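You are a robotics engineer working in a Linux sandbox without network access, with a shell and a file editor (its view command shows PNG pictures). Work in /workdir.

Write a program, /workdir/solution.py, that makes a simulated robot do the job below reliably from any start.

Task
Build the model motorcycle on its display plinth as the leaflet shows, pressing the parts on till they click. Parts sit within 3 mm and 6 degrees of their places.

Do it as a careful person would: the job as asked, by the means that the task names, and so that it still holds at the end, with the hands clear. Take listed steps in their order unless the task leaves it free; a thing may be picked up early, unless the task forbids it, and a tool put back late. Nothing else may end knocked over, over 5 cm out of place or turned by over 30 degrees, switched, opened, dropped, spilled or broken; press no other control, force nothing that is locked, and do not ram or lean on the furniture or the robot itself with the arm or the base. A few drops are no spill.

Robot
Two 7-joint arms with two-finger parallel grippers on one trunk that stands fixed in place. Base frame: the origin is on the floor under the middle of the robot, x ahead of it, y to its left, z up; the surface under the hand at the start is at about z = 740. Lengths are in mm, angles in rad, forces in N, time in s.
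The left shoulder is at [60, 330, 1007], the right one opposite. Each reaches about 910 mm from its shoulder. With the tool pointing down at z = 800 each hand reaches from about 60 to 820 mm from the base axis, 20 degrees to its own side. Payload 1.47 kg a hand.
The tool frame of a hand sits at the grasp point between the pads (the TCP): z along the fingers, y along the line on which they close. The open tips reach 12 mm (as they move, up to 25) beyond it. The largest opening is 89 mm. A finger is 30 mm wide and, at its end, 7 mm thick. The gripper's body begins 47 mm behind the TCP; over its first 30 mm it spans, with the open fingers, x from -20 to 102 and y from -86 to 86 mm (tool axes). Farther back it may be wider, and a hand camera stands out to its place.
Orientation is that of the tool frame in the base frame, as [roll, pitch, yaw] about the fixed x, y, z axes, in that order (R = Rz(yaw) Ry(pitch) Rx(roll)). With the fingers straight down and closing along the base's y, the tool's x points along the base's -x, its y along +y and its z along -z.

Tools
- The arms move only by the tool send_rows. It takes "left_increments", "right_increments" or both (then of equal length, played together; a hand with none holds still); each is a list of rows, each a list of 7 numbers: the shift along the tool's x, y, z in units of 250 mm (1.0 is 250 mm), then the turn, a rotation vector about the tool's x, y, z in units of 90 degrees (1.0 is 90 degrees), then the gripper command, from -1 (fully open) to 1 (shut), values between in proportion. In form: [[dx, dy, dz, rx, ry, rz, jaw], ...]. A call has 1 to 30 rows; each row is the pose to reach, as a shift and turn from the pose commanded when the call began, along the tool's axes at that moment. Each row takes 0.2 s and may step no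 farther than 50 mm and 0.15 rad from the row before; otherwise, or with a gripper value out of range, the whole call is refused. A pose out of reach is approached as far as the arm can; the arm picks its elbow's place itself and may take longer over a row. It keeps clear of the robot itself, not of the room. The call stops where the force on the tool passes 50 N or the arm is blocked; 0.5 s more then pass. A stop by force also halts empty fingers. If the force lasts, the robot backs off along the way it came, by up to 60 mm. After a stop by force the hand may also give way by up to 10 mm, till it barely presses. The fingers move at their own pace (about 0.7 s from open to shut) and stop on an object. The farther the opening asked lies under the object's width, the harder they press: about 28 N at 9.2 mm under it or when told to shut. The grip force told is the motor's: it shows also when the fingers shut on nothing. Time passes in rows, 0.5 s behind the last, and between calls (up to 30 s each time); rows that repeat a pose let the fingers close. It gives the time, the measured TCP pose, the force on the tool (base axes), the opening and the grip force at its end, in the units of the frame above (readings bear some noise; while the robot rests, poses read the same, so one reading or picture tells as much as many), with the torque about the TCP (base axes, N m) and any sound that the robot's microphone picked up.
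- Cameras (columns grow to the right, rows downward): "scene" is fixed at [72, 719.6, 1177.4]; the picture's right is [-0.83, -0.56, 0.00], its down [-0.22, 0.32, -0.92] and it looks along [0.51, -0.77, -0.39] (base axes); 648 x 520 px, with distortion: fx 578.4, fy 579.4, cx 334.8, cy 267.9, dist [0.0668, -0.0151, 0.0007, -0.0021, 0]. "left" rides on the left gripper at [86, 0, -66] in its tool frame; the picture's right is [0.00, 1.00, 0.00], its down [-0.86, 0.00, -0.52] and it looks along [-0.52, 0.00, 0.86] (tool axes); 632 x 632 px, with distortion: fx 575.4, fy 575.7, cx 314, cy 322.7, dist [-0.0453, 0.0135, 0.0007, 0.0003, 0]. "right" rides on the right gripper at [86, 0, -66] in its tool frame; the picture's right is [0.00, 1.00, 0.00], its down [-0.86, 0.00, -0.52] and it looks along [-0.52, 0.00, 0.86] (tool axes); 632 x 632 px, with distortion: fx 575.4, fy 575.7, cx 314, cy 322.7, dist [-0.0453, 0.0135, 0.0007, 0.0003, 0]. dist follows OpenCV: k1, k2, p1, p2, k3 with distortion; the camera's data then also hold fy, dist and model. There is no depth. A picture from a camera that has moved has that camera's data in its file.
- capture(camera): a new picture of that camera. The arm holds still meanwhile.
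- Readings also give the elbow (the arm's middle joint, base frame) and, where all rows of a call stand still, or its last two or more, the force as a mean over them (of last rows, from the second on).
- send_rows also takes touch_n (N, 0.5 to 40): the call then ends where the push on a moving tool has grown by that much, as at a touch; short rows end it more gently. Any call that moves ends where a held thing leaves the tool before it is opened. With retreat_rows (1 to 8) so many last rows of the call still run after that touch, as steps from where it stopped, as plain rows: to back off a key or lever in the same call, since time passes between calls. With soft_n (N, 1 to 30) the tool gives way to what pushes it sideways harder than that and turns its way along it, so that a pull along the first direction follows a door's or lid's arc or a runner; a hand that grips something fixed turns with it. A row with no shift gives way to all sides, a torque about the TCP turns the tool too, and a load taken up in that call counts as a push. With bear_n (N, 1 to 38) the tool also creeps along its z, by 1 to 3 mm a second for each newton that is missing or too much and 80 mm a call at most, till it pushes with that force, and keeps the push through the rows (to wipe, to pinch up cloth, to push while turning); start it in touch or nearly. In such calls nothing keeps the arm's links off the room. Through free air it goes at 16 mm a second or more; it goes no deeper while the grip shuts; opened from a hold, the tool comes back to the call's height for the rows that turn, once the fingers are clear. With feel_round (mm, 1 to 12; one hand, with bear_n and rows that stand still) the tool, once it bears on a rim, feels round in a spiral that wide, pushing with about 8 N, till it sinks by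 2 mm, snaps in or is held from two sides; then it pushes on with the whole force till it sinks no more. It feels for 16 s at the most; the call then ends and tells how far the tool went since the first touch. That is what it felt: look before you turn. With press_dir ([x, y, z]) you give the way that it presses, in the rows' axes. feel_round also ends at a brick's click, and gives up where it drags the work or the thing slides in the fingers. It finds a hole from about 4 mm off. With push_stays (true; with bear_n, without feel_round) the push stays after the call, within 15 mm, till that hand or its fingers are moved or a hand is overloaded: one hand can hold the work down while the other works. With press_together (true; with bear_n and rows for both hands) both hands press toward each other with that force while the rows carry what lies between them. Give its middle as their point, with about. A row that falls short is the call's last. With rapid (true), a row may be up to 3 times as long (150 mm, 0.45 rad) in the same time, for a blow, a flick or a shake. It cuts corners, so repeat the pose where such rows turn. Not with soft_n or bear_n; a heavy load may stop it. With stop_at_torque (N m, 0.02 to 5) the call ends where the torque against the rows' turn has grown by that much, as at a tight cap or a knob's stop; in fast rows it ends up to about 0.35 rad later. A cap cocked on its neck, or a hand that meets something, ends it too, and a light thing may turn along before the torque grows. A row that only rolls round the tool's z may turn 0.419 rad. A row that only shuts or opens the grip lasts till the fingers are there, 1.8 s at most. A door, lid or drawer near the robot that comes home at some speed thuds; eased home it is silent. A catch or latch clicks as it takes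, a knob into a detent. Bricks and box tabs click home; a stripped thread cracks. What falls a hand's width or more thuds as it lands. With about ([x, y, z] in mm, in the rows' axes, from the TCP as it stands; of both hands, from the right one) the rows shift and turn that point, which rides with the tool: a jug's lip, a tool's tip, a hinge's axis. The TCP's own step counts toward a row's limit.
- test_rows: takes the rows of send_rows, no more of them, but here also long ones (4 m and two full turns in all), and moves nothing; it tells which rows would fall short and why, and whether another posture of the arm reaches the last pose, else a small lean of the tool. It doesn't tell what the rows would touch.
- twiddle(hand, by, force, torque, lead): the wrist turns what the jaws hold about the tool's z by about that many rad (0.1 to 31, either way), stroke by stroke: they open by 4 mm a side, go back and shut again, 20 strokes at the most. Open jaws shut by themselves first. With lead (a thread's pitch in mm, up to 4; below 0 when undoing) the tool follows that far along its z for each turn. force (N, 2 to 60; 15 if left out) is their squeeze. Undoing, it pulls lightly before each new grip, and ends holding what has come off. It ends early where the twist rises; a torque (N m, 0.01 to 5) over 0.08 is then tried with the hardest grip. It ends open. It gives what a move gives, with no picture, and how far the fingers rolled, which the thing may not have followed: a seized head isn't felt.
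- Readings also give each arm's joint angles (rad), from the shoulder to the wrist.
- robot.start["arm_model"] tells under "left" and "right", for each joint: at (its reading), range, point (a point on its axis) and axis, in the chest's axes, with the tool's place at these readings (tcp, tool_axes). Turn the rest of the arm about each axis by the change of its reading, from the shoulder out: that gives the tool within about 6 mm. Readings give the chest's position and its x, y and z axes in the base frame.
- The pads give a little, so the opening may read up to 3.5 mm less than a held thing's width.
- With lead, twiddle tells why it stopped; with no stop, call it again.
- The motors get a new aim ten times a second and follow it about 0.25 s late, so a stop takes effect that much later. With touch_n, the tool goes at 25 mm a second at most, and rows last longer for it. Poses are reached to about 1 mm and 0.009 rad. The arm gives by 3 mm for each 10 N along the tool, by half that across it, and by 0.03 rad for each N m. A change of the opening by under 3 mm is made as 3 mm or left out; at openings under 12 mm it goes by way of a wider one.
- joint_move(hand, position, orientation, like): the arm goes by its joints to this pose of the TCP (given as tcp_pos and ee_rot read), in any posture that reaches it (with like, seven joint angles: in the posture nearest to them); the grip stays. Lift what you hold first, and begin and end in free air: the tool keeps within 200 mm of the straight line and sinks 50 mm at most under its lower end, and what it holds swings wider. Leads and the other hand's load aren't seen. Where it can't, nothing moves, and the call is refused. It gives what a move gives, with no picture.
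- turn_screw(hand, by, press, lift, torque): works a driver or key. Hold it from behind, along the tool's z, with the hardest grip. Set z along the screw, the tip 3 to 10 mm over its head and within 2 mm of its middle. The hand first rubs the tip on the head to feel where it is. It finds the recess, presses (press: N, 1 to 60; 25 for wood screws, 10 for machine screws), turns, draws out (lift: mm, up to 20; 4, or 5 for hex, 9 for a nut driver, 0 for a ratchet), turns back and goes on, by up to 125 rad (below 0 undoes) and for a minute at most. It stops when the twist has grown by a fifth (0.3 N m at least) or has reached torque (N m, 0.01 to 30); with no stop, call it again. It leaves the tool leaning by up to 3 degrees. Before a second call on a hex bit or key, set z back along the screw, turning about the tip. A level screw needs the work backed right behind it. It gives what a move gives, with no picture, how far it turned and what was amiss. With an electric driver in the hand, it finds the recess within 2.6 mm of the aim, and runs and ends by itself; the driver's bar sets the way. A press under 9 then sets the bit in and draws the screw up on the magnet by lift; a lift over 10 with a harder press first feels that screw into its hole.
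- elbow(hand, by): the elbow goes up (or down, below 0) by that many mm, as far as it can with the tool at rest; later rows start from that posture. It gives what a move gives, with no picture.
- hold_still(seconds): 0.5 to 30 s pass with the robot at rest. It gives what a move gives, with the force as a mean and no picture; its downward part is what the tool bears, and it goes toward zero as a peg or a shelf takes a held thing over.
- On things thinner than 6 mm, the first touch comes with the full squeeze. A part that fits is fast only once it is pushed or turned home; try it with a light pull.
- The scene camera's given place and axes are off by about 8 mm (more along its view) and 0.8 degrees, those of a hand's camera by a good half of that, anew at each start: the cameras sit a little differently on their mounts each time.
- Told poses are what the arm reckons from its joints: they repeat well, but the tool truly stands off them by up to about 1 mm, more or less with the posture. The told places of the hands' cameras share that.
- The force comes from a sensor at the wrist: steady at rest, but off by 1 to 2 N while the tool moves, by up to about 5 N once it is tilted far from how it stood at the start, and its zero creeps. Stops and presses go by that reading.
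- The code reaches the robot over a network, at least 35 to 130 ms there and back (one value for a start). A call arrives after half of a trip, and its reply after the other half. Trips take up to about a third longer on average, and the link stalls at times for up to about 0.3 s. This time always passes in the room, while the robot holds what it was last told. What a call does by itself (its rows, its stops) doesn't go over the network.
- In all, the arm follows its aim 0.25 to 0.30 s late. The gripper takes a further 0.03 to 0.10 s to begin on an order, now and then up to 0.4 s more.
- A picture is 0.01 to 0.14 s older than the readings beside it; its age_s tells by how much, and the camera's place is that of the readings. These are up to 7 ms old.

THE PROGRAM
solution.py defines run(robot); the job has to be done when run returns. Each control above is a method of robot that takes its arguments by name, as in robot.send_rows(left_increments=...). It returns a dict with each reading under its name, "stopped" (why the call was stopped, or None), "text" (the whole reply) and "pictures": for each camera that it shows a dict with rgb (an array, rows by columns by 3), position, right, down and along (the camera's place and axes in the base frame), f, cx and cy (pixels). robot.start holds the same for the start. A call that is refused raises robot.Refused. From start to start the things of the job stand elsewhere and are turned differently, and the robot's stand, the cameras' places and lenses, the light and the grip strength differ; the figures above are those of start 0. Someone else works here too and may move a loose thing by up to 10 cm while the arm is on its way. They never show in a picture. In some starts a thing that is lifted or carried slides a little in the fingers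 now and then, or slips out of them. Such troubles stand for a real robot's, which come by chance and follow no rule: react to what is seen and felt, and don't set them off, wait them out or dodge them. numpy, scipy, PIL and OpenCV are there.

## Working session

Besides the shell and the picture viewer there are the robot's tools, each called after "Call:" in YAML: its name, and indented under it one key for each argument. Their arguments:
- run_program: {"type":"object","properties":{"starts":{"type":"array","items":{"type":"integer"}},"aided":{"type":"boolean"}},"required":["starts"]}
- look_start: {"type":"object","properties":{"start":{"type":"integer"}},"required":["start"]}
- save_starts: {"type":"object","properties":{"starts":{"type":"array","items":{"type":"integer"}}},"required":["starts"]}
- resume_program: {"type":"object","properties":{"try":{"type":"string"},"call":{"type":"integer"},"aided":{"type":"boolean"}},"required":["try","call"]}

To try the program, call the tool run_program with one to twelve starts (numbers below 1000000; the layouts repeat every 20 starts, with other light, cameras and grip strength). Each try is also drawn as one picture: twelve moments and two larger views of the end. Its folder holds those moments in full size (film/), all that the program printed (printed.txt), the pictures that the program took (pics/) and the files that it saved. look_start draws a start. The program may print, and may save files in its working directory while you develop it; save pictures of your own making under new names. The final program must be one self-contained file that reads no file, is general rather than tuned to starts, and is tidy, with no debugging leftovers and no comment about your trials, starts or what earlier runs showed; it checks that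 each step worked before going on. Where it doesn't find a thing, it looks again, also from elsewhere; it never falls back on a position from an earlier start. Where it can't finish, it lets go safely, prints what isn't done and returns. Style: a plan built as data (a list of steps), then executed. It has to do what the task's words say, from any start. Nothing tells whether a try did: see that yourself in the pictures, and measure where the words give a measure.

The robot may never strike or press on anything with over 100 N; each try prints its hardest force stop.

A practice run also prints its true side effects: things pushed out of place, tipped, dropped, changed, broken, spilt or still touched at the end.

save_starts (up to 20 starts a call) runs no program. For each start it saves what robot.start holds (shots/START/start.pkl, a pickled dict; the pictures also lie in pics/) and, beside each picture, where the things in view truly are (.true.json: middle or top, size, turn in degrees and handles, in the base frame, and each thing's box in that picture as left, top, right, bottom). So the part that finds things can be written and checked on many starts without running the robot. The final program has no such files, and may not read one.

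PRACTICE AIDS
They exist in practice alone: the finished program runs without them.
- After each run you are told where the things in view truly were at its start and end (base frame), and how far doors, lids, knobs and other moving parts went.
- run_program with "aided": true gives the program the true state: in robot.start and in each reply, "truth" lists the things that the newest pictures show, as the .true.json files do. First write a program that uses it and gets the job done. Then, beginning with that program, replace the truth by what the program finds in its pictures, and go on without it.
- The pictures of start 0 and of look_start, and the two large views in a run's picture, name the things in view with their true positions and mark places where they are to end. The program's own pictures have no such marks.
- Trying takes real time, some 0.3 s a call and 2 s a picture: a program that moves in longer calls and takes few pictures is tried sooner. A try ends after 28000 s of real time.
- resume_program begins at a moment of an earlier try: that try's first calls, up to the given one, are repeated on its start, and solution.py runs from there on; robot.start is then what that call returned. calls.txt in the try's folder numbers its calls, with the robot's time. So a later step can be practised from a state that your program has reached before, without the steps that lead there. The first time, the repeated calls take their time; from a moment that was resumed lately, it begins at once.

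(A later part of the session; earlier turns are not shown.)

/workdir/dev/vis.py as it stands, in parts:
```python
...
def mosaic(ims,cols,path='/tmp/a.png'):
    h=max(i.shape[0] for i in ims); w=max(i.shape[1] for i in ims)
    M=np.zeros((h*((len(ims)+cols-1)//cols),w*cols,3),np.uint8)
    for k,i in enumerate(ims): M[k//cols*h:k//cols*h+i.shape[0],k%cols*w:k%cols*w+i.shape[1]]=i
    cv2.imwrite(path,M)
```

```bash
cd /workdir; cat src/c_view.py src/d_hand.py src/e_scene.py
```

```text
# ---------------------------------------------------------------- pictures

class View:
    """One picture with its lens."""

    def __init__(self, picture):
        self.rgb = np.asarray(picture['rgb'])[..., :3]
        self.smooth = cv2.GaussianBlur(self.rgb.astype(np.float32), (0, 0), 0.7)
        self.f = np.array([picture['f'], picture.get('fy', picture['f'])])
        self.centre = np.array([picture['cx'], picture['cy']])
        self.dist = np.array(picture.get('dist', np.zeros(5)), float)
        u, _, v = np.linalg.svd(np.array([picture['right'], picture['down'], picture['along']], float).T)
        self.told = pose(u @ v, picture['position'])
        self.size = np.array(self.rgb.shape[1::-1])

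    def project(self, points):
        """Pixels of points given in the camera's frame."""
        x, y = np.clip(points[..., :2] / np.maximum(points[..., 2:], 1), -1.5, 1.5).reshape(-1, 2).T
        k1, k2, p1, p2, k3 = self.dist
        r = x * x + y * y
        g = 1 + r * (k1 + r * (k2 + r * k3))
        u = x * g + 2 * p1 * x * y + p2 * (r + 2 * x * x)
        v = y * g + p1 * (r + 2 * y * y) + 2 * p2 * x * y
        return (np.c_[u, v] * self.f + self.centre).reshape(points.shape[:-1] + (2,))

    def inside(self, pixels, margin=3):
        return ((pixels > margin) & (pixels < self.size - 1 - margin)).all(-1)

    def edges(self, shape, T, others, spacing=3.0, margin=3):
        """Visible edge points of a shape at pose T (camera frame); others are (shape, pose) that may hide them.

        Returns their indices in the shape, their pixels, the outward normals in the picture and the
        change of each pixel along its normal for a shift of the point (camera frame)."""
        rays = inv(T)[:3, 3] - shape.points
        front, other = (rays * shape.face).sum(1), (rays * shape.other_face).sum(1)
        pick = np.nonzero(((front > 0) != (other > 0)) | (shape.crease & (front > 0)))[0]
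        points = apply(T, shape.points[pick])
        pixels = self.project(points)
        along = self.project(points + 0.1 * shape.tangent[pick] @ T[:3, :3].T) - pixels
        run = np.cumsum(np.linalg.norm(along, axis=1) * 10 * shape.step[pick]) // spacing
        keep = np.nonzero((np.diff(run, prepend=-1) > 0) & self.inside(pixels, margin) & (points[:, 2] > 20))[0]
        for body, B in others:
            if len(keep):
                keep = keep[~body.hides(inv(B)[:3, 3], apply(inv(B), points[keep]))]
        pick, points, pixels = pick[keep], points[keep], pixels[keep]
        normal = unit(along[keep, ::-1] * [1, -1])
        slope = np.c_[normal * self.f, -(normal * self.f * points[:, :2]).sum(1) / points[:, 2]] / points[:, 2:]
        outward = np.where((slope * ((shape.face + shape.other_face)[pick] @ T[:3, :3].T)).sum(1) < 0, -1, 1)[:, None]
        return pick, pixels, normal * outward, slope * outward

    def steps(self, pixels, normal, reach):
        """The colour steps along each normal, within reach pixels: their offsets and strengths (0 to 1)."""
        offsets = np.arange(-reach - 2, reach + 3, dtype=np.float32)
        line = pixels[:, None] + offsets[:, None] * normal[:, None]
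        colour = sum(cv2.remap(self.smooth, (line + k * normal[:, None, ::-1] * [1, -1]).astype(np.float32), None,
                               cv2.INTER_LINEAR, borderMode=cv2.BORDER_REPLICATE) for k in (-1.5, 0, 1.5)) / 3
        rise = np.linalg.norm(colour[:, 2:] - colour[:, :-2], axis=2)
        before, peak, after = rise[:, :-2], rise[:, 1:-1], rise[:, 2:]
        contrast = peak / (colour[:, 2:-2].mean(2) + 40)
        strength = np.where((peak > before) & (peak >= after), contrast ** 2 / (contrast ** 2 + 0.2 ** 2), 0)
        where = offsets[2:-2] + 0.5 * (before - after) / np.minimum(before - 2 * peak + after, -1e-3)
        best = np.argsort(-strength, axis=1)[:, :4]
        return np.take_along_axis(where, best, 1).clip(-reach - 1, reach + 1), np.take_along_axis(strength, best, 1)

    def ridges(self):
        """For eight directions of the normal: how clearly (0 to 1) such an edge passes close to each pixel."""
        gx, gy = (cv2.Sobel(self.smooth, cv2.CV_32F, *order) / 4 for order in ((1, 0), (0, 1)))
        angle = np.arctan2(2 * (gx * gy).sum(2), (gx * gx - gy * gy).sum(2))
        contrast = (gx * gx + gy * gy).sum(2) / (self.smooth.mean(2) + 40) ** 2
        strength = contrast / (contrast + 0.25 ** 2)
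        maps = [strength * (0.5 + 0.5 * np.cos(angle - k * np.pi / 4)) ** 5 for k in range(8)]
        maps = np.array([cv2.GaussianBlur(cv2.dilate(m, np.ones((3, 3))), (0, 0), 1.5) for m in maps])
        return (1.3 * (maps - 0.8 * maps.mean(0))).clip(0, 1)


def match(where, strength, expected, spread):
    """Softly assign each edge point to the colour steps near its expected offset: (offset, weight)."""
    like = strength * np.exp(-0.5 * ((where - expected[:, None]) / spread) ** 2)
    total = like.sum(1)
    return (like * where).sum(1) / (total + 1e-9), total / (total + 0.25)


# ---------------------------------------------------------------- the hands

DOWN = pose(np.diag([-1.0, 1, -1]))
OPEN = 88.9
FINGER = (slab('hand', -15.3, 15.3, 3.6, -39, 0) + box('hand', -8, 8, 3, 10, -43, -6.5)
          + box('hand', -14.5, 14.5, -1.6, 15.5, -51, -36) + tube('hand', 8, (-12, 22.4, -58), (12, 22.4, -58)))
FINGER, FINGER_SHADOW = (Shape(moved([(paint, p + margin * np.sign(p - p.mean(0))) for paint, p in FINGER], shift(0, 3.6, 0)))
                         for margin in (0, 0.8))
KNUCKLE = Shape(hull('hand', [(x, y, z) for x in (-7, 7) for y, z in ((0, -6), (54, 19), (41, 45), (0, 6))]))
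PALM = Shape(hull('hand', [(a * x, b * 52, z) for x, z in ((22, -47), (33, -150)) for a in (1, -1) for b in (1, -1)])
             + slab('hand', -49, -28, 15, -117, -84) + tube('hand', 46, (0, 0, -150), (0, 0, -290))
             + prism('hand', -16, 16, (61, -84), (88, -62), (102, -84), (75, -103)) + tube('hand', 6, (30, 0, -120), (70, 0, -92)))


def tip(width):
    """How far the fingertips reach beyond the TCP at this opening."""
    return np.sqrt(55 ** 2 - (width / 2 - 9) ** 2) - 30


def gripper(T, width, finger=FINGER):
    """The gripper at the pose T as a list of (shape, pose), the fingers first."""
    sides = [T, T @ turn(Z, 180)]
    swing = turn(X, 40.15 - np.degrees(np.arcsin((width / 2 - 9) / 55)))
    return ([(finger, S @ shift(0, width / 2, tip(width))) for S in sides]
            + [(KNUCKLE, S @ shift(0, 35, -88) @ swing) for S in sides] + [(PALM, T)])


class Trouble(Exception):
    """Something didn't go as it should."""


class Hand:
    """One arm. Its poses are those of the TCP in the plinth's frame."""

    def __init__(self, robot, side):
        self.robot, self.side, self.reply = robot, side, robot.start
        self.jaw, self.load = -1.0, None
        self.site = self.mean_site = np.eye(4)      # the plinth in the base frame: as seen last, and on the whole
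        self.told_mount = self.mount = None         # the camera in the tool frame: as told, and as measured
        model = robot.start['arm_model'][side]
        chest = pose(np.transpose(robot.start['chest axes']), robot.start['chest position'])
        self.pivots, self.axes = apply(chest, model['point']), unit(model['axis']) @ chest[:3, :3].T
        self.rest, self.limits = np.array(model['at']), np.array(model['range'])
        self.rest_tool = chest @ pose(Rotation.from_matrix(np.transpose(model['tool_axes'])).as_matrix(), model['tcp'])

    def read(self, name):
        return np.array(self.reply[f'{self.side}_{name}'])

    @property
    def told(self):
        return pose(Rotation.from_euler('xyz', self.read('ee_rot')).as_matrix(), self.read('tcp_pos'))

    @property
    def tool(self):
        return inv(self.site) @ self.told

    @property
    def width(self):
        return float(self.read('width'))

    def view(self, picture=None):
        view = View(picture or self.robot.capture(camera=self.side)['pictures'][self.side])
        if self.mount is None:
            self.told_mount = self.mount = inv(self.told) @ view.told
        view.hand, view.width, view.told, view.error = self, self.width, view.told @ inv(self.told_mount), np.eye(4)
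        return view

    def forward(self, joints):
        """The tool's pose (base frame) at these joint angles, and its Jacobian."""
        R, p, pivots, axes = np.eye(3), np.zeros(3), np.zeros((7, 3)), np.zeros((7, 3))
        for k, step in enumerate(Rotation.from_rotvec(self.axes * (joints - self.rest)[:, None]).as_matrix()):
            pivots[k], axes[k] = R @ self.pivots[k] + p, R @ self.axes[k]
            R = R @ step
            p = pivots[k] - R @ self.pivots[k]
        T = pose(R, p) @ self.rest_tool
        return T, np.c_[np.cross(axes, T[:3, 3] - pivots) / 300, axes].T

    def follow(self, path, joints=None):
        """The joint angles at the end of a path, or None where it leaves the arm's reach."""
        joints = self.read('joint angles') if joints is None else joints
        for goal in path:
            goal = self.site @ goal
            for _ in range(12):
                T, J = self.forward(joints)
                miss = np.r_[(goal - T)[:3, 3] / 300, Rotation.from_matrix(goal[:3, :3] @ T[:3, :3].T).as_rotvec()]
                if np.abs(miss).max() < 0.005:
                    break
                ease = 1 - ((joints - self.limits.mean(1)) / np.ptp(self.limits, axis=1) * 2) ** 6 * 0.95
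                step = ease * (J.T @ np.linalg.solve(J * ease @ J.T + 1e-3 * np.eye(6), miss))
                joints = np.clip(joints + step, self.limits[:, 0] + 0.05, self.limits[:, 1] - 0.05)
            else:
                return None
        return joints

    def rows(self, path):
        back = inv(self.tool)
        rows = [[*map(float, to_twist(back @ T) / np.repeat([250, np.pi / 2], 3)), self.jaw] for T in path]
        return {f'{self.side}_increments': rows}

    def send(self, path, **options):
        """Runs through the poses; returns why it was stopped, if it was."""
        for k in range(0, len(path), 20):
            self.reply = self.robot.send_rows(**self.rows(path[k:k + 20]), **options)
            if self.reply['stopped']:
                return self.reply['stopped']
        return None

    def go(self, goal, step=40, **options):
        return self.send(line(self.tool, goal, step), **options)

    def set_jaw(self, width):
        self.jaw = float(np.clip(1 - 2 * width / OPEN, -1, 1))

    def spread(self, width):
        self.set_jaw(width)
        self.send([self.tool] * 4)


# ---------------------------------------------------------------- the scene

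COARSE = ((24, 12), (14, 6), (7, 3), (4, 1.4), (3, 0.8))    # (pixels searched, pixels of doubt) for each round of a fit
FINE = COARSE[2:]
ARM_DOUBT = (0.5, 0.5, 0.5, 0.0012, 0.0012, 0.0012)


class Thing:
    """A rigid body. Its pose is in the board's frame, in its base's once it is mounted, or in the tool's while it is held."""

    def __init__(self, name, solids, T):
        self.name, self.shape, self.pose = name, Shape(solids), T
        self.hand = self.base = None
        self.known = True
        self.score = 0.0

    @property
    def place(self):
        return self.hand.tool @ self.pose if self.hand else self.base.pose @ self.pose if self.base else self.pose

    @property
    def middle(self):
        return apply(self.place, self.shape.middle)


def camera(view):
    return inv(view.hand.mean_site) @ view.told @ view.error @ view.hand.mount


class Scene:
    def __init__(self):
        self.board, self.plinth = Thing('board', BOARD, np.eye(4)), Thing('plinth', PLINTH, np.eye(4))
        self.things = [self.board, self.plinth] + [Thing('stand', solids, np.eye(4)) for solids in STANDS]
        self.leaflet = Shape(LEAFLET)

    def in_view(self, view):
        """The known things that may show in a picture, with their poses in the camera's frame."""
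        back, shown = inv(camera(view)), {}
        for thing in self.things:
            T = inv(view.hand.mount) @ thing.pose if thing.hand is view.hand else back @ thing.place
            centre = apply(T, thing.shape.middle)
            if thing.known and np.abs(centre[:2]).max() < 0.6 * centre[2] + 1.2 * thing.shape.radius:
                shown[thing] = T
        return shown

    def covers(self, view, shown):
        fingers = gripper(inv(view.hand.mount), view.width, FINGER_SHADOW)[:2]
        return [(thing.shape, T) for thing, T in shown.items()] + fingers

    def fit(self, views, free, levels=FINE, doubt=ARM_DOUBT, calibrate=False, only=None):
        """Moves the free things, and the cameras a little, till the models' edges lie on those in the pictures.

        free maps a thing to (frame, doubt): how far it may shift and turn along that frame's axes. With calibrate,
        the place of the camera on the hand and that of the plinth are found too. Each thing seen gets a score: the
        share of its edges that the pictures bear out."""
        hand = views[0].hand
        doubts = {**{view: doubt for view in views}, **{thing: d for thing, (_, d) in free.items()}}
        if calibrate:
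            doubts.update(site=(20, 20, 10, 0.01, 0.01, 0.05), mount=(6, 6, 8, 0.01, 0.01, 0.01))
        slot = {key: slice(6 * k, 6 * k + 6) for k, key in enumerate(doubts)}
        stiff = np.concatenate(list(doubts.values())).clip(1e-5) ** -2.0
        total = np.zeros(len(stiff))
        for reach, spread in levels:
            found = []
            for view in views:
                shown = self.in_view(view)
                covers, far = self.covers(view, shown), 150 + 2.0 * abs(camera(view)[2, 3])
                for thing, T in shown.items():
                    if only and thing not in only:
                        continue
                    pick, pixels, normal, slope = view.edges(thing.shape, T, covers, 8 if thing is self.board else 3.5)
                    points = apply(T, thing.shape.points[pick])
                    near = points[:, 2] < far
                    if near.sum() < 4:
                        continue
                    frames = {}
                    if thing in free:
                        frames[thing] = 1, T @ inv(thing.pose) @ free[thing][0]
                    if thing.base in free:
                        frames[thing.base] = 1, inv(camera(view)) @ free[thing.base][0]
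                    if thing.hand is not view.hand:
                        frames[view] = -1, inv(view.hand.mount)
                    if calibrate:
                        frames.update(site=(1, inv(camera(view))), mount=(-1, np.eye(4)))
                    J = np.zeros((near.sum(), len(stiff)))
                    for key, (sign, frame) in frames.items():
                        pull = sign * slope[near] @ frame[:3, :3]
                        J[:, slot[key]] = np.c_[pull, np.cross(apply(inv(frame), points[near]), pull)]
                    found.append((thing, J, *view.steps(pixels[near], normal[near], reach)))
            for thing in free:
                thing.score = 0.0
            if not found:
                return
            J, where, strength = (np.vstack([entry[k] for entry in found]) for k in (1, 2, 3))
            change = np.zeros(len(stiff))
            for _ in range(6):
                offset, weight = match(where, strength, J @ change, spread)
                weighted = J.T * weight / (4 * spread ** 2 + 1)
                change = np.linalg.solve(weighted @ J + np.diag(stiff), weighted @ offset - stiff * total)
            total += change
            for view in views:
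                view.error = view.error @ from_twist(change[slot[view]])
            for thing, (frame, _) in free.items():
                thing.pose = frame @ from_twist(change[slot[thing]]) @ inv(frame) @ thing.pose
            if calibrate:
                hand.site = hand.mean_site = hand.mean_site @ from_twist(change[slot['site']])
                hand.mount = hand.mount @ from_twist(change[slot['mount']])
        weight = match(where, strength, J @ change, 1.2)[1]
        owner = np.concatenate([[id(thing)] * len(rows) for thing, rows, _, _ in found])
        for thing in {entry[0] for entry in found}:
            mine = owner == id(thing)
            thing.score = weight[mine].sum() / (mine.sum() + 5) / 0.8

    def search(self, views, shape, turns, centre, half, floor=0, count=6):
        """The likeliest (evidence, pose) of a shape that rests at the height floor, within half of centre, turned in one of the given ways."""
        cell, level = 2.0, 3.0
        starts = []
        for T in turns:
            corners = apply(T, shape.vertices)
            starts.append(shift(*(centre - apply(T, shape.middle)[:2]), floor - corners[:, 2].min()) @ T)
        top = max(apply(T, shape.vertices)[:, 2].max() for T in starts)
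        window = (2 * np.asarray(half) / cell).astype(int) + 1
        origin = np.r_[centre - shape.radius - cell - half, floor]
        counts = np.r_[window + int(2 * shape.radius / cell) + 4, int((top - floor) / level) + 2]
        grid = origin + np.moveaxis(np.indices(counts[[2, 0, 1]], np.float32), 0, -1)[..., [1, 2, 0]] * [cell, cell, level]
        volumes = []
        for view in views:
            back = inv(camera(view))
            pixels = view.project(apply(back, grid))
            u, v = np.moveaxis(np.where(view.inside(pixels)[..., None], pixels + 0.5, 0).astype(int), -1, 0)
            maps = np.round(100 * self.unexplained(view)).astype(np.int8)
            maps[:, 0, 0] = 0
            volumes.append((view, back, np.lib.stride_tricks.sliding_window_view(maps[:, v, u], window, (2, 3))))
        found = []
        for T in starts:
            total = np.zeros(window)
            for view, back, volume in volumes:
                spacing = max(4, shape.radius * view.f[0] / apply(back @ T, shape.middle)[2] / 10)
                pick, _, normal, _ = view.edges(shape, back @ T, [(shape, back @ T)], spacing, -999)
                way = np.round(np.arctan2(normal[:, 1], normal[:, 0]) * 8 / np.pi).astype(int) % 8
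                i, j, k = np.round((apply(T, shape.points[pick]) - origin - [*half, 0]) / [cell, cell, level]).astype(int).T
                total += volume[way, k, i, j].sum(0, dtype=np.int32) * spacing / 100
            best = np.unravel_index(total.argmax(), window)
            found.append((total.max(), shift(*(np.array(best) * cell - half), 0) @ T))
        chosen = []
        for evidence, T in sorted(found, key=lambda entry: -entry[0]):
            corners = apply(T, shape.vertices[::5])
            if all(np.abs(corners - apply(U, shape.vertices[::5])).max() > 12 for _, U in chosen):
                chosen.append((evidence, T))
                if len(chosen) == count:
                    break
        return chosen

    def unexplained(self, view):
        """The picture's ridges as evidence for or against a thing that isn't known yet; none where known things cover it."""
        mask = np.zeros(view.size[::-1], np.uint8)
        shown = self.in_view(view)
        covers = self.covers(view, shown)
        for shape, T in covers:
            if shape in (self.board.shape, self.plinth.shape):
                for u, v in view.edges(shape, T, covers, 2)[1].astype(int):
                    mask[v - 1:v + 2, u - 1:u + 2] = 1
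            else:
                for corners in shape.corners:
                    cv2.fillConvexPoly(mask, cv2.convexHull(view.project(apply(T, corners)).astype(np.int32)), 1)
        return (view.ridges() - 0.2) * (1 - cv2.dilate(mask, np.ones((5, 5))))

    def heights(self, margin):
        """A map of the highest thing within the margin, in cells of 4 mm, from -800 to 800 mm."""
        grid = np.full((400, 400), 20, np.float32)
        grid[95:305] = np.clip((np.arange(400) * 4 - 800 - 130) * 336 / 180, 20, 330)
        for thing in self.things[1:]:
            if thing.known and not thing.hand:
                points = apply(thing.place, thing.shape.cloud)
                np.maximum.at(grid, tuple(np.clip(points[:, :2] / 4 + 200, 0, 399).astype(int).T), points[:, 2])
        return cv2.dilate(grid, cv2.getStructuringElement(cv2.MORPH_ELLIPSE, (2 * int(margin / 4) + 1,) * 2))

    def obstacles(self, but=()):
        return [(thing.shape, thing.place) for thing in self.things if thing.known and thing not in but] + [(self.leaflet, np.eye(4))]
```

```bash
cd /workdir; cat src/f_plan.py src/g_job.py; for f in build lib dbg exp vis; do echo "#### $f"; cat dev/$f.py; done; echo "### solution"; cat solution.py; ls runs/013_start1 runs/008_start1
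```

```text
# ---------------------------------------------------------------- the plan

Grip = namedtuple('Grip', 'tool width opening')
Step = namedtuple('Step', 'name solids laid seat grips way', defaults=[Z])


def grip(tips, width, across=Y, down=-Z, spare=14):
    """The two ways to hold a part with the fingertips about a point: closing along across, pointing about down."""
    y = unit(across)
    x = unit(np.cross(y, down))
    T = pose(np.c_[x, y, np.cross(x, y)], tips) @ shift(0, 0, -tip(width))
    return [Grip(T @ turn(Z, flip), width, width + spare) for flip in (0, 180)]


PLAN = [
    Step('wide wheel', WIDE_WHEEL, (-320, 60), shift(-136, 0, 16), grip((0, 0, 78), 29)),
    Step('frame', FRAME, (-111.8, -120), shift(-29.8, 0, 36), grip((-38, 0, 42), 47.6)),
    Step('engine', ENGINE, (95.8, -120), shift(-7.2, 0, 40), grip((12, 1, 8), 46)),
    Step('rear cylinder', CYLINDER, (185, -110), shift(-4.65, 0, 78.5) @ turn(Y, -22.5), grip((0, 0, 16), 27.6)),
    Step('front cylinder', CYLINDER, (185, -172), shift(24.35, 0, 78.5) @ turn(Y, 22.5), grip((0, 0, 16), 27.6)),
    Step('exhaust', EXHAUST, (-91.1, -213.4), shift(-42.1, -36.4, 40), grip((8.1, -2, 29), 5.8, (0.96, -0.248, -0.133))),
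    Step('backbone', BACKBONE, (338.15, -85), shift(10.85, 0, 100), grip((14, 0, 25), 14, spare=10)),
    Step('fender', FENDER, (-324.65, -55), shift(-134.65, 0, 77), grip((8, 0, 38.5), 36)),
    Step('saddle', SADDLE, (-378.7, -150), shift(-66, 0, 118.7), grip((-8, 0, 1.5), 50)),
    Step('tank', TANK, (84, -205), shift(22.5, 0, 138), grip((8, 0, 1.5), 55)),
    Step('narrow wheel', NARROW_WHEEL, (320, 60), shift(136, 0, 16), grip((0, 0, 78), 23.2), (0.3, 0, 1)),
    Step('fork', FORK, (350.2, -13), shift(125.2, 0, 58), grip((-40, 0, 95), 46)),
    Step('lamp', LAMP, (269.5, -185), shift(112.5, 0, 132), grip((6, 0, 18), 28)),
    Step('handlebar', HANDLEBAR, (384.7, -180), shift(82.6, 0, 163), grip((0.3, 0, 9.5), 10.4, X, spare=10)),
    Step('right pannier', PANNIER, (-375, -213), shift(-140, -40, 80), grip((0, -5, 12), 56.8, X)),
    Step('left pannier', PANNIER, (-280, -213), shift(-140, 40, 80), grip((0, 5, 12), 56.8, X)),
    Step('pillion pad', PAD, (-280, -150), shift(-127, 0, 131), grip((0, 0, 1.5), 32)),
]


# ---------------------------------------------------------------- the job

TABLE = 740
LAID_DOUBT = (3, 3, 0.2, 0.003, 0.003, 0.05)
HELD_DOUBT = (1.5, 0.3, 1.0, 0.01, 0.03, 0.015)


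class Job:
    def __init__(self, robot):
        self.robot = robot
        self.hands = [Hand(robot, side) for side in ('left', 'right')]
        self.scene = Scene()
        self.parts = {step.name: Thing(step.name, step.solids, shift(*step.laid, 0)) for step in PLAN}
        self.scene.things += self.parts.values()

    # ------------------------------------------------------------ moving

    def route(self, hand, start, goal, joints=None):
        """A path that leads over everything, with the joint angles at its end; None if it is out of reach."""
        bodies = gripper(np.eye(4), hand.width) + ([(hand.load.shape, hand.load.pose)] if hand.load else [])
        cloud = np.vstack([apply(T, shape.cloud[::4]) for shape, T in bodies])
        heights = self.scene.heights(14)
        for extra in (0, 360, -360):
            direct = [start] + line(start, goal, 10, extra)
            points = np.array([apply(T, cloud) for T in direct])
            i, j = np.moveaxis(np.clip(points[..., :2] / 4 + 200, 0, 399).astype(int), -1, 0)
            lift = (heights[i, j] + 15 - points[..., 2]).max(1).clip(0)
            lift = (lift - 6 * np.abs(np.subtract.outer(*[np.arange(len(lift))] * 2))).max(1)
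            raised = [shift(0, 0, h) @ T for h, T in zip(lift, direct)]
            path = line(start, raised[0]) if lift[0] > 1 else []
            for T, after in zip(raised[1:], raised[2:] + [None]):
                if after is None or len(line(path[-1] if path else start, after, 45)) > 1:
                    path.append(T)
            if lift[-1] > 1:
                path += [raised[-1]] + line(raised[-1], goal)
            end = hand.follow(path, joints)
            if end is not None:
                return path, end
        return None

    def travel(self, hand, goal):
        route = self.route(hand, hand.tool, goal)
        if route is None:
            raise Trouble(f'the {hand.side} hand has no way to {np.round(goal[:3, 3])}')
        stopped = hand.send(route[0])
        if stopped or apart(hand.tool, goal)[0] > 4:
            raise Trouble(f'the {hand.side} hand did not arrive: {stopped or hand.reply["text"]}')

    def park(self, hand):
        side = 1 if hand.side == 'left' else -1
        self.travel(hand, inv(hand.site) @ shift(330, side * 440, TABLE + 280) @ turn(Z, side * 90) @ DOWN)

    def aim(self, hand, point, distance, R):
        """The tool's pose, turned as R, from which the camera looks at a point."""
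        return shift(point - apply(R @ hand.mount, (0, 0, distance))) @ R

    def look(self, hand, free, levels=FINE):
        view = hand.view()
        self.scene.fit([view], free, levels, only=[thing for thing in self.scene.things if thing in free or thing.base in free])
        hand.site = view.told @ inv(camera(view) @ inv(hand.mount))
        return view

    def laid(self, part, doubt=LAID_DOUBT):
        return {part: (shift(part.middle), doubt)}

    def held(self, part, doubt=HELD_DOUBT):
        return {part: (shift(0, 0, 12), doubt)}

    # ------------------------------------------------------------ getting to know the scene

    def find_plinth(self, hand):
        scene = self.scene
        view = hand.view(self.robot.start['pictures'][hand.side])
        for thing in scene.things:
            thing.known = False
        found = scene.search([view], scene.plinth.shape, [turn(Z, a) for a in range(-120, -59, 2)],
                             np.array([570.0, 0]), (200, 320), TABLE + 6)
        for thing in scene.things:
            thing.known = True
        hand.site = hand.mean_site = found[0][1]
        scene.fit([view], {}, COARSE, calibrate=True, only=scene.things[:2])
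        return view

    def calibrate(self, hand, views):
        side = 1 if hand.side == 'left' else -1
        centre = apply(inv(hand.site), (0, side * 330, 0))[0].clip(-170, 170)
        for yaw, lean, ahead in ((0, 0, 0), (90, 0, 0), (180, 0, 0), (180, 30, 0), (0, 30, 0)):
            R = turn(Z, 90 + side * (90 + yaw)) @ turn(Y, lean) @ DOWN
            self.travel(hand, self.aim(hand, np.array([centre, -70, 20]), 290, R))
            views.append(hand.view())
            self.scene.fit(views, {}, COARSE[1:], calibrate=True, only=self.scene.things[:2])
        free = {}
        for part in self.parts.values():
            free.update(self.laid(part, (0.5, 0.5, 0.1, 0.001, 0.001, 0.01)))
        self.scene.fit(views, free, FINE, calibrate=True)

    # ------------------------------------------------------------ one part

    def choose(self, step):
        part, options = self.parts[step.name], []
        others = self.scene.obstacles([part])
        for g in step.grips:
            room = min(gap(gripper(where @ g.tool @ shift(0, 0, -back), g.opening), others)
                       for where in (part.place, self.scene.plinth.pose @ step.seat) for back in (0, 15))
            for hand in self.hands:
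                reach = max(np.linalg.norm(apply(hand.site @ where @ g.tool, (0, 0, -290)) - hand.pivots[0])
                            for where in (part.place, self.scene.plinth.pose @ step.seat))
                options.append((min(room, 3) * 100 - reach, hand, g))
        return max(options, key=lambda option: option[0])[1:]

    def pick(self, hand, part, g):
        hand.set_jaw(max(g.opening, 60))
        self.travel(hand, part.pose @ g.tool @ shift(0, 0, -65))
        self.look(hand, self.laid(part), COARSE[1:])
        hand.set_jaw(g.opening)
        hand.go(part.pose @ g.tool @ shift(0, 0, -30), 8)
        hand.go(part.pose @ g.tool @ shift(0, 0, -6), 12)
        hand.go(part.pose @ g.tool, 6)
        hand.spread(0)
        part.pose, part.hand, hand.load = inv(hand.tool) @ part.pose, hand, part
        hand.go(shift(0, 0, 25) @ hand.tool, 10)


#### build
import glob
def source(): return ''.join(open(f).read() for f in sorted(glob.glob('/workdir/src/*.py')))
if __name__=='__main__': open('/workdir/solution.py','w').write(source().rstrip()+'\n')
#### lib
import sys,glob,time,pickle,os,json; sys.path.insert(0,'/workdir/dev')
for _f in sorted(glob.glob('/workdir/src/*.py')): exec(compile(open(_f).read(),_f,'exec'))
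import vis
np.set_printoptions(precision=2,suppress=True,linewidth=160)
def tw(T): return np.round(to_twist(T)*[1,1,1,57.296,57.296,57.296],2)
def overlay(scene,view,zoom=1,box=None,g=0.6,hot=()):
    im=((view.rgb[...,::-1]/255.)**g*255).astype(np.uint8)
    x0,y0,x1,y1=box or (0,0,*view.size)
    A=np.array([[zoom,0,(0.5-x0)*zoom-0.5],[0,zoom,(0.5-y0)*zoom-0.5]])
    im=cv2.warpAffine(im,A,(int((x1-x0)*zoom),int((y1-y0)*zoom)),flags=cv2.INTER_CUBIC)
    shown=scene.in_view(view); covers=scene.covers(view,shown)
    for th,T in shown.items():
        uv=view.edges(th.shape,T,covers,max(1.5,4/zoom))[1]
        for u in uv@A[:,:2].T+A[:,2]: cv2.circle(im,(int(round(u[0])),int(round(u[1]))),0 if zoom<1.4 else 1,(0,0,255) if th.hand or th in hot else (0,255,0),-1)
    return im
class Fake:
    def __init__(s,n): s.start=pickle.load(open(f'/workdir/shots/{n}/start.pkl','rb'))
def truth(n):
    T={}
    for f in glob.glob(f'/workdir/shots/{n}/pics/*.true.json'):
        d=json.load(open(f)); d=d if isinstance(d,list) else d.get('things',d)
        for t in d: T[t['name']]=t
    return T
def true_site(n):
    f=truth(n%20)['main frame']; return shift(*f['centre'][:2],746)@turn(Z,f['yaw'])@shift(111.8,123,0)
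#### dbg
from lib import *
import lib
class Spy:
    """counts calls, prints sounds and stops"""
    def __init__(s,robot,n=0): s.r=robot; s.n=n; s.start=robot.start; s.Refused=robot.Refused
    def __getattr__(s,k):
        f=getattr(s.r,k)
        def call(**kw):
            r=f(**kw); s.n+=1
            odd={a:(b[:75] if isinstance(b,str) and a=='stopped' else b) for a,b in r.items() if not a.startswith(('left_','right_','chest')) and a not in('text','clock','pictures','truth','taken') and not a.startswith('stopped in') and b is not None and 'joints allow' not in a}
            if odd: print('   call',s.n,k,{a:b for a,b in kw.items() if 'incr' not in a},odd)
            return r
        return call
def save(job,tag):
    st=dict(n=job.robot.n,hands=[{k:v for k,v in h.__dict__.items() if k not in('robot','load')} for h in job.hands],
        plinth=job.scene.plinth.pose,parts={k:{a:(b.side if a=='hand' and b else bool(b) if a=='base' else b) for a,b in p.__dict__.items() if a!='shape'} for k,p in job.parts.items()},start={k:v for k,v in job.robot.start.items()})
    pickle.dump(st,open(f'st_{tag}.pkl','wb')); print('== saved',tag,'call',st['n'])
def load(robot,path,cls=None):
    st=pickle.load(open(path,'rb')); spy=Spy(robot,st['n']); spy.start=st['start']; job=(cls or Job)(spy)
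    for h,d in zip(job.hands,st['hands']): h.__dict__.update(d)
    job.scene.plinth.pose=st.get('plinth',np.eye(4))
    for k,d in st['parts'].items():
        p=job.parts[k]; p.__dict__.update(d)
        p.base=job.scene.plinth if p.base else None
        if p.hand: p.hand=job.hands[p.hand=='right']; p.hand.load=p
    return job
N=[0]
def shot(job,view,tag,hot=()):
    N[0]+=1; cv2.imwrite(f'o{N[0]:03d}_{tag.replace(" ","_")}.jpg',overlay(job.scene,view,1.5,hot=hot))
def state(h): return f'F {h.read("wrist_force")} M {h.read("moment")} w {h.width} g {h.read("finger_force")}'
class Offline:
    start=None; Refused=Exception
def picture(path):
    d=json.load(open(path[:-4]+'.json')); d['rgb']=cv2.imread(path)[...,::-1]; return d
def picfile(run,call):
    calls=[int(l.split()[0]) for l in open(run+'/calls.txt') if l.strip().endswith('capture')]
    fs=sorted(glob.glob(run+'/pics/*.png'),key=lambda f:int(os.path.basename(f).split('_')[0])); return fs[len(fs)-len(calls)+calls.index(call)]
def offline(run,tag,call,width=None):
    job=load(Offline,f'{run}/st_{tag}.pkl'); f=picfile(run,call); h=job.hands['right' in f]; v=h.view(picture(f))
    if width is not None: v.width=width
    return job,h,v
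#### exp
from dbg import *
def seat(job,step): return job.scene.plinth.pose@step.seat
def hover(job,hand,step,h):
    S=seat(job,step); return shift(S[:3,:3]@unit(step.way)*h)@S@inv(job.parts[step.name].pose)
def force(hand): return hand.tool[:3,:3].T@hand.site[:3,:3].T@hand.read('mean force')
def press(job,hand,down,at,forces,zero):
    for f in forces:
        F=hand.site[:3,:3].T@(hand.read('mean force')-zero); fz=-F@down; side=F+fz*down
        out=inv(hand.site)[:3,:3]@(hand.told[:3,3]-hand.pivots[0]); out=unit(out-(out@down)*down)
        d=(f-fz)*(0.3*down-0.06*out)+0.13*side
        T=hand.tool; hand.send([shift(d*k)@T for k in (0.5,1,1,1)])
        F=hand.site[:3,:3].T@(hand.read('mean force')-zero)
        print('  press',f,at(),'F',F,'M',hand.read('moment'),hand.width)
        if 'heard' in hand.reply: return True
    return False
def mount(job,step,forces=(6,12,17,22,27,32,36)):
    part=job.parts[step.name]; pl=job.scene.plinth; hand,g=job.choose(step); print('#####',step.name,hand.side,'cam',(g.tool[:3,0]))
    for o in job.hands:
        if o is not hand and np.abs(o.told[1,3])<400: job.park(o)
    job.pick(hand,part,g); print('picked',state(hand),'rel',tw(inv(part.pose)@inv(g.tool)),round(part.score,2))
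    job.travel(hand,hover(job,hand,step,30)); at=lambda: tw(inv(seat(job,step))@part.place)
    for h in (30,16):
        p0=part.pose; v=job.look(hand,{**job.held(part),**job.laid(pl,(1.5,1.5,.05,.0005,.0005,.005))},COARSE[1:]); shot(job,v,step.name)
        print('inhand',tw(part.pose@inv(p0)),round(part.score,2),'plinth',tw(pl.pose)[[0,1,5]],'at',at())
        hand.go(hover(job,hand,step,16 if h==30 else (15 if step.name.endswith(('cylinder','frame','engine')) else 8)),8)
    print('low',at())
    save(job,step.name+'_hover')
    hand.send([hand.tool]*3); zero=hand.read('mean force')
    hand.go(hover(job,hand,step,-3),4,touch_n=4); hand.send([hand.tool]*3); print('touch',at(),state(hand))
    if 'wheel' not in step.name and at()[2]<4: press(job,hand,-seat(job,step)[:3,2],at,forces,zero)
    elif 'wheel' not in step.name:
        hand.send([hand.tool]*3,bear_n=10,feel_round=3); print('felt',at(),hand.reply['text'][-300:])
        if at()[2]<4: press(job,hand,-seat(job,step)[:3,2],at,forces,zero)
        else: raise Trouble('stuck')
    hand.send([hand.tool]*3); F=hand.site[:3,:3].T@(hand.read('mean force')-zero); up=seat(job,step)[:3,2]
    hand.send([shift(up*(F@up)*0.25+0.13*(F-up*(F@up)))@hand.tool]*3); print('eased',at(),state(hand))
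    hand.spread(g.opening); part.pose,part.hand,part.base,hand.load=step.seat,None,pl,None
    hand.go(shift(up*60)@hand.tool,15); hand.spread(70)
    v=job.look(hand,{part:(shift(apply(part.pose,part.shape.middle)),(1.5,1.5,1,.02,.02,.02)),**job.laid(pl,(1.5,1.5,.05,.0005,.0005,.005))}); shot(job,v,step.name+' after',[part])
    print('after',tw(inv(step.seat)@part.pose),round(part.score,2),'plinth',tw(pl.pose)[[0,1,5]]); part.pose=step.seat
    save(job,step.name)
def pull(job,step,back=True,top=12):
    part=job.parts[step.name]; hand,g=job.choose(step); S=seat(job,step); up=S[:3,2]; print('##### pull',step.name,hand.side)
    for o in job.hands:
        if o is not hand and np.abs(o.told[1,3])<400: job.park(o)
    hand.set_jaw(g.opening); job.travel(hand,S@g.tool@shift(0,0,-65)); hand.go(S@g.tool@shift(0,0,-6),12); hand.go(S@g.tool); hand.send([hand.tool]*3); zero=hand.read('mean force')
    hand.spread(0); z0=hand.tool[:3,3]@up; out=[]
    for k in range(top):
        hand.send([shift(up*0.9)@hand.tool]*3); F=hand.site[:3,:3].T@(hand.read('mean force')-zero); z=hand.tool[:3,3]@up-z0; out.append((round(z,1).item(),round(F@up,1).item()))
        if z>2.5 and abs(F@up)<2: break
    print('pull',out)
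    at=lambda: round(hand.tool[:3,3]@up-z0,2)
    hand.go(shift(-up*(at()+2))@hand.tool,2,touch_n=4); hand.send([hand.tool]*3)
    press(job,hand,-up,at,(12,22,30,36,42,42),zero)
    hand.send([shift(up*5)@hand.tool]*3); hand.spread(g.opening); hand.go(shift(up*60)@hand.tool,15)
def poke(job,step,point,forces=(12,22,30,38,44,48,48),yaw=0):
    part=job.parts[step.name]; hand,g=job.choose(step); S=seat(job,step); up=S[:3,2]; print('##### poke',step.name,hand.side)
    for o in job.hands:
        if o is not hand and np.abs(o.told[1,3])<400: job.park(o)
    T=S@shift(point)@turn(Z,yaw)@DOWN@shift(0,0,-tip(0))
    hand.set_jaw(0); job.travel(hand,T@shift(0,0,-40)); hand.go(T@shift(0,0,-5),12); hand.send([hand.tool]*3); zero=hand.read('mean force')
    at=lambda: tw(inv(T)@hand.tool)
    hand.go(T@shift(0,0,4),3,touch_n=4); hand.send([hand.tool]*3); print('touch',at())
    press(job,hand,-up,at,forces,zero)
    hand.go(shift(up*60)@hand.tool,10)
def side(job,hand,point,dist,lean=50,yaw=90,tag=''):
    R=turn(Z,yaw)@turn(Y,-lean)@DOWN
    T=job.aim(hand,np.array(point,float),dist,R); print(tag,T[:3,3],'gap',gap(gripper(T,OPEN),job.scene.obstacles()))
    hand.set_jaw(OPEN); job.travel(hand,T); v=hand.view(); cv2.imwrite(f'side_{tag}.png',v.rgb[::-1,::-1,::-1]); return v
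#### vis
import numpy as np, cv2, json, glob, pickle
from scipy.spatial.transform import Rotation as Rot
def Rz(a): return Rot.from_euler('z', a, degrees=True).as_matrix()
def Ry(a): return Rot.from_euler('y', a, degrees=True).as_matrix()
def Rx(a): return Rot.from_euler('x', a, degrees=True).as_matrix()
class Pic:
        s.path=path
        d=json.load(open(path[:-4]+'.json')); s.d=d
        s.img=cv2.imread(path)
        s.p=np.array(d['position'],float)
        R=np.array([d['right'],d['down'],d['along']],float).T
        u,_,v=np.linalg.svd(R); s.R=u@v
        s.K=np.array([[d['f'],0,d['cx']],[0,d['fy'],d['cy']],[0,0,1.]]); s.dist=np.array(d['dist'],float)
    def ray(s,uv):
        n=cv2.undistortPoints(np.array(uv,float).reshape(-1,1,2),s.K,s.dist).reshape(-1,2)
        r=np.c_[n,np.ones(len(n))]@s.R.T
        return r/np.linalg.norm(r,axis=1)[:,None]
    def proj(s,P):
        c=(np.array(P,float).reshape(-1,3)-s.p)@s.R
        x,y=c[:,0]/c[:,2],c[:,1]/c[:,2]; r2=x*x+y*y
        k1,k2,p1,p2,k3=s.dist; g=1+k1*r2+k2*r2*r2
        xd=x*g+2*p1*x*y+p2*(r2+2*x*x); yd=y*g+p1*(r2+2*y*y)+2*p2*x*y
        return np.c_[s.K[0,0]*xd+s.K[0,2],s.K[1,1]*yd+s.K[1,2]]
    def onz(s,uv,z):
        r=s.ray(uv); return s.p+r*((z-s.p[2])/r[:,2])[:,None]
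def tri(obs):
    A=np.zeros((3,3));b=np.zeros(3)
    for pic,uv in obs:
        r=pic.ray(uv)[0]; M=np.eye(3)-np.outer(r,r); A+=M; b+=M@pic.p
    X=np.linalg.solve(A,b)
    return X,[float(np.round(np.linalg.norm(p.proj(X)[0]-uv),1)) for p,uv in obs]
def survey(run):
    log=json.load(open(run+'/log.json')); fs=sorted(glob.glob(run+'/pics/*.png'))[3:]
    assert len(log)==len(fs),(len(log),len(fs))
    out={}
    for (tag,h,p,e,q,*more),f in zip(log,fs):
        pic=Pic(f); pic.hand=h; pic.tcp=np.array(p); pic.eul=e; pic.q=q; pic.tag=tag; pic.more=more; out[tag]=pic
    return out
def mosaic(ims,cols,path='/tmp/a.png'):
    h=max(i.shape[0] for i in ims); w=max(i.shape[1] for i in ims)
    M=np.zeros((h*((len(ims)+cols-1)//cols),w*cols,3),np.uint8)
    for k,i in enumerate(ims): M[k//cols*h:k//cols*h+i.shape[0],k%cols*w:k%cols*w+i.shape[1]]=i
    cv2.imwrite(path,M)
### solution
import sys; sys.path.insert(0,'/workdir/dev')
from exp import *
def run(robot):
    job=load(robot,'/workdir/runs/009_start1/st_pillion pad.pkl'); L,R=job.hands
    job.park(L)
    for tag,p,d,lean in (('pad',(-127,-16,131),190,57),('pannier',(-140,-50,82),170,55),('frame',(20,-30,40),190,44),('cyl',(10,-14,82),180,52),('lamp',(100,-10,145),180,57),('saddle',(-40,-20,125),180,57)):
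        try: side(job,R,p,d,lean,tag=tag)
        except Trouble as e: print(e)
runs/008_start1:
calls.txt
film.png
o001_cal.jpg
o002_cal.jpg
o003_cal.jpg
o004_cal.jpg
o005_cal.jpg
o006_cal.jpg
o007_cal.jpg
o008_cal.jpg
o009_cal.jpg
o010_cal.jpg
o011_cal.jpg
o012_cal.jpg
o013_wide_wheel.jpg
o014_wide_wheel.jpg
o015_wide_wheel_after.jpg
o016_frame.jpg
o017_frame.jpg
o018_frame_after.jpg
o019_engine.jpg
o020_engine.jpg
o021_engine_after.jpg
printed.txt
solution.py
st_cal.pkl
st_engine.pkl
st_engine_hover.pkl
st_frame.pkl
st_frame_hover.pkl
st_wide wheel.pkl
st_wide wheel_hover.pkl

runs/013_start1:
calls.txt
film.png
printed.txt
side_cyl.png
side_frame.png
side_lamp.png
side_pad.png
side_pannier.png
side_saddle.png
solution.py
```

```bash
cd /workdir/dev; python -c "
import vis,cv2
vis.mosaic([cv2.imread(f'../runs/013_start1/side_{t}.png') for t in ('pad','pannier','frame','cyl','lamp','saddle')],3,'/tmp/a.png')
" && echo ok; nproc; free -g; ls /workdir/shots | wc -l; ls /workdir/shots/0/pics; ls /workdir/runs/002_start1; ls /workdir/pics | head; du -sh /workdir/runs
```

```text
ok
2
               total        used        free      shared  buff/cache   available
Mem:               3           0           3           0           0           3
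Swap:              0           0           0
40
000_left.json
000_left.png
000_left.true.json
000_right.json
000_right.png
000_right.true.json
000_scene.json
000_scene.png
000_scene.true.json
pics
165M	/workdir/runs
```

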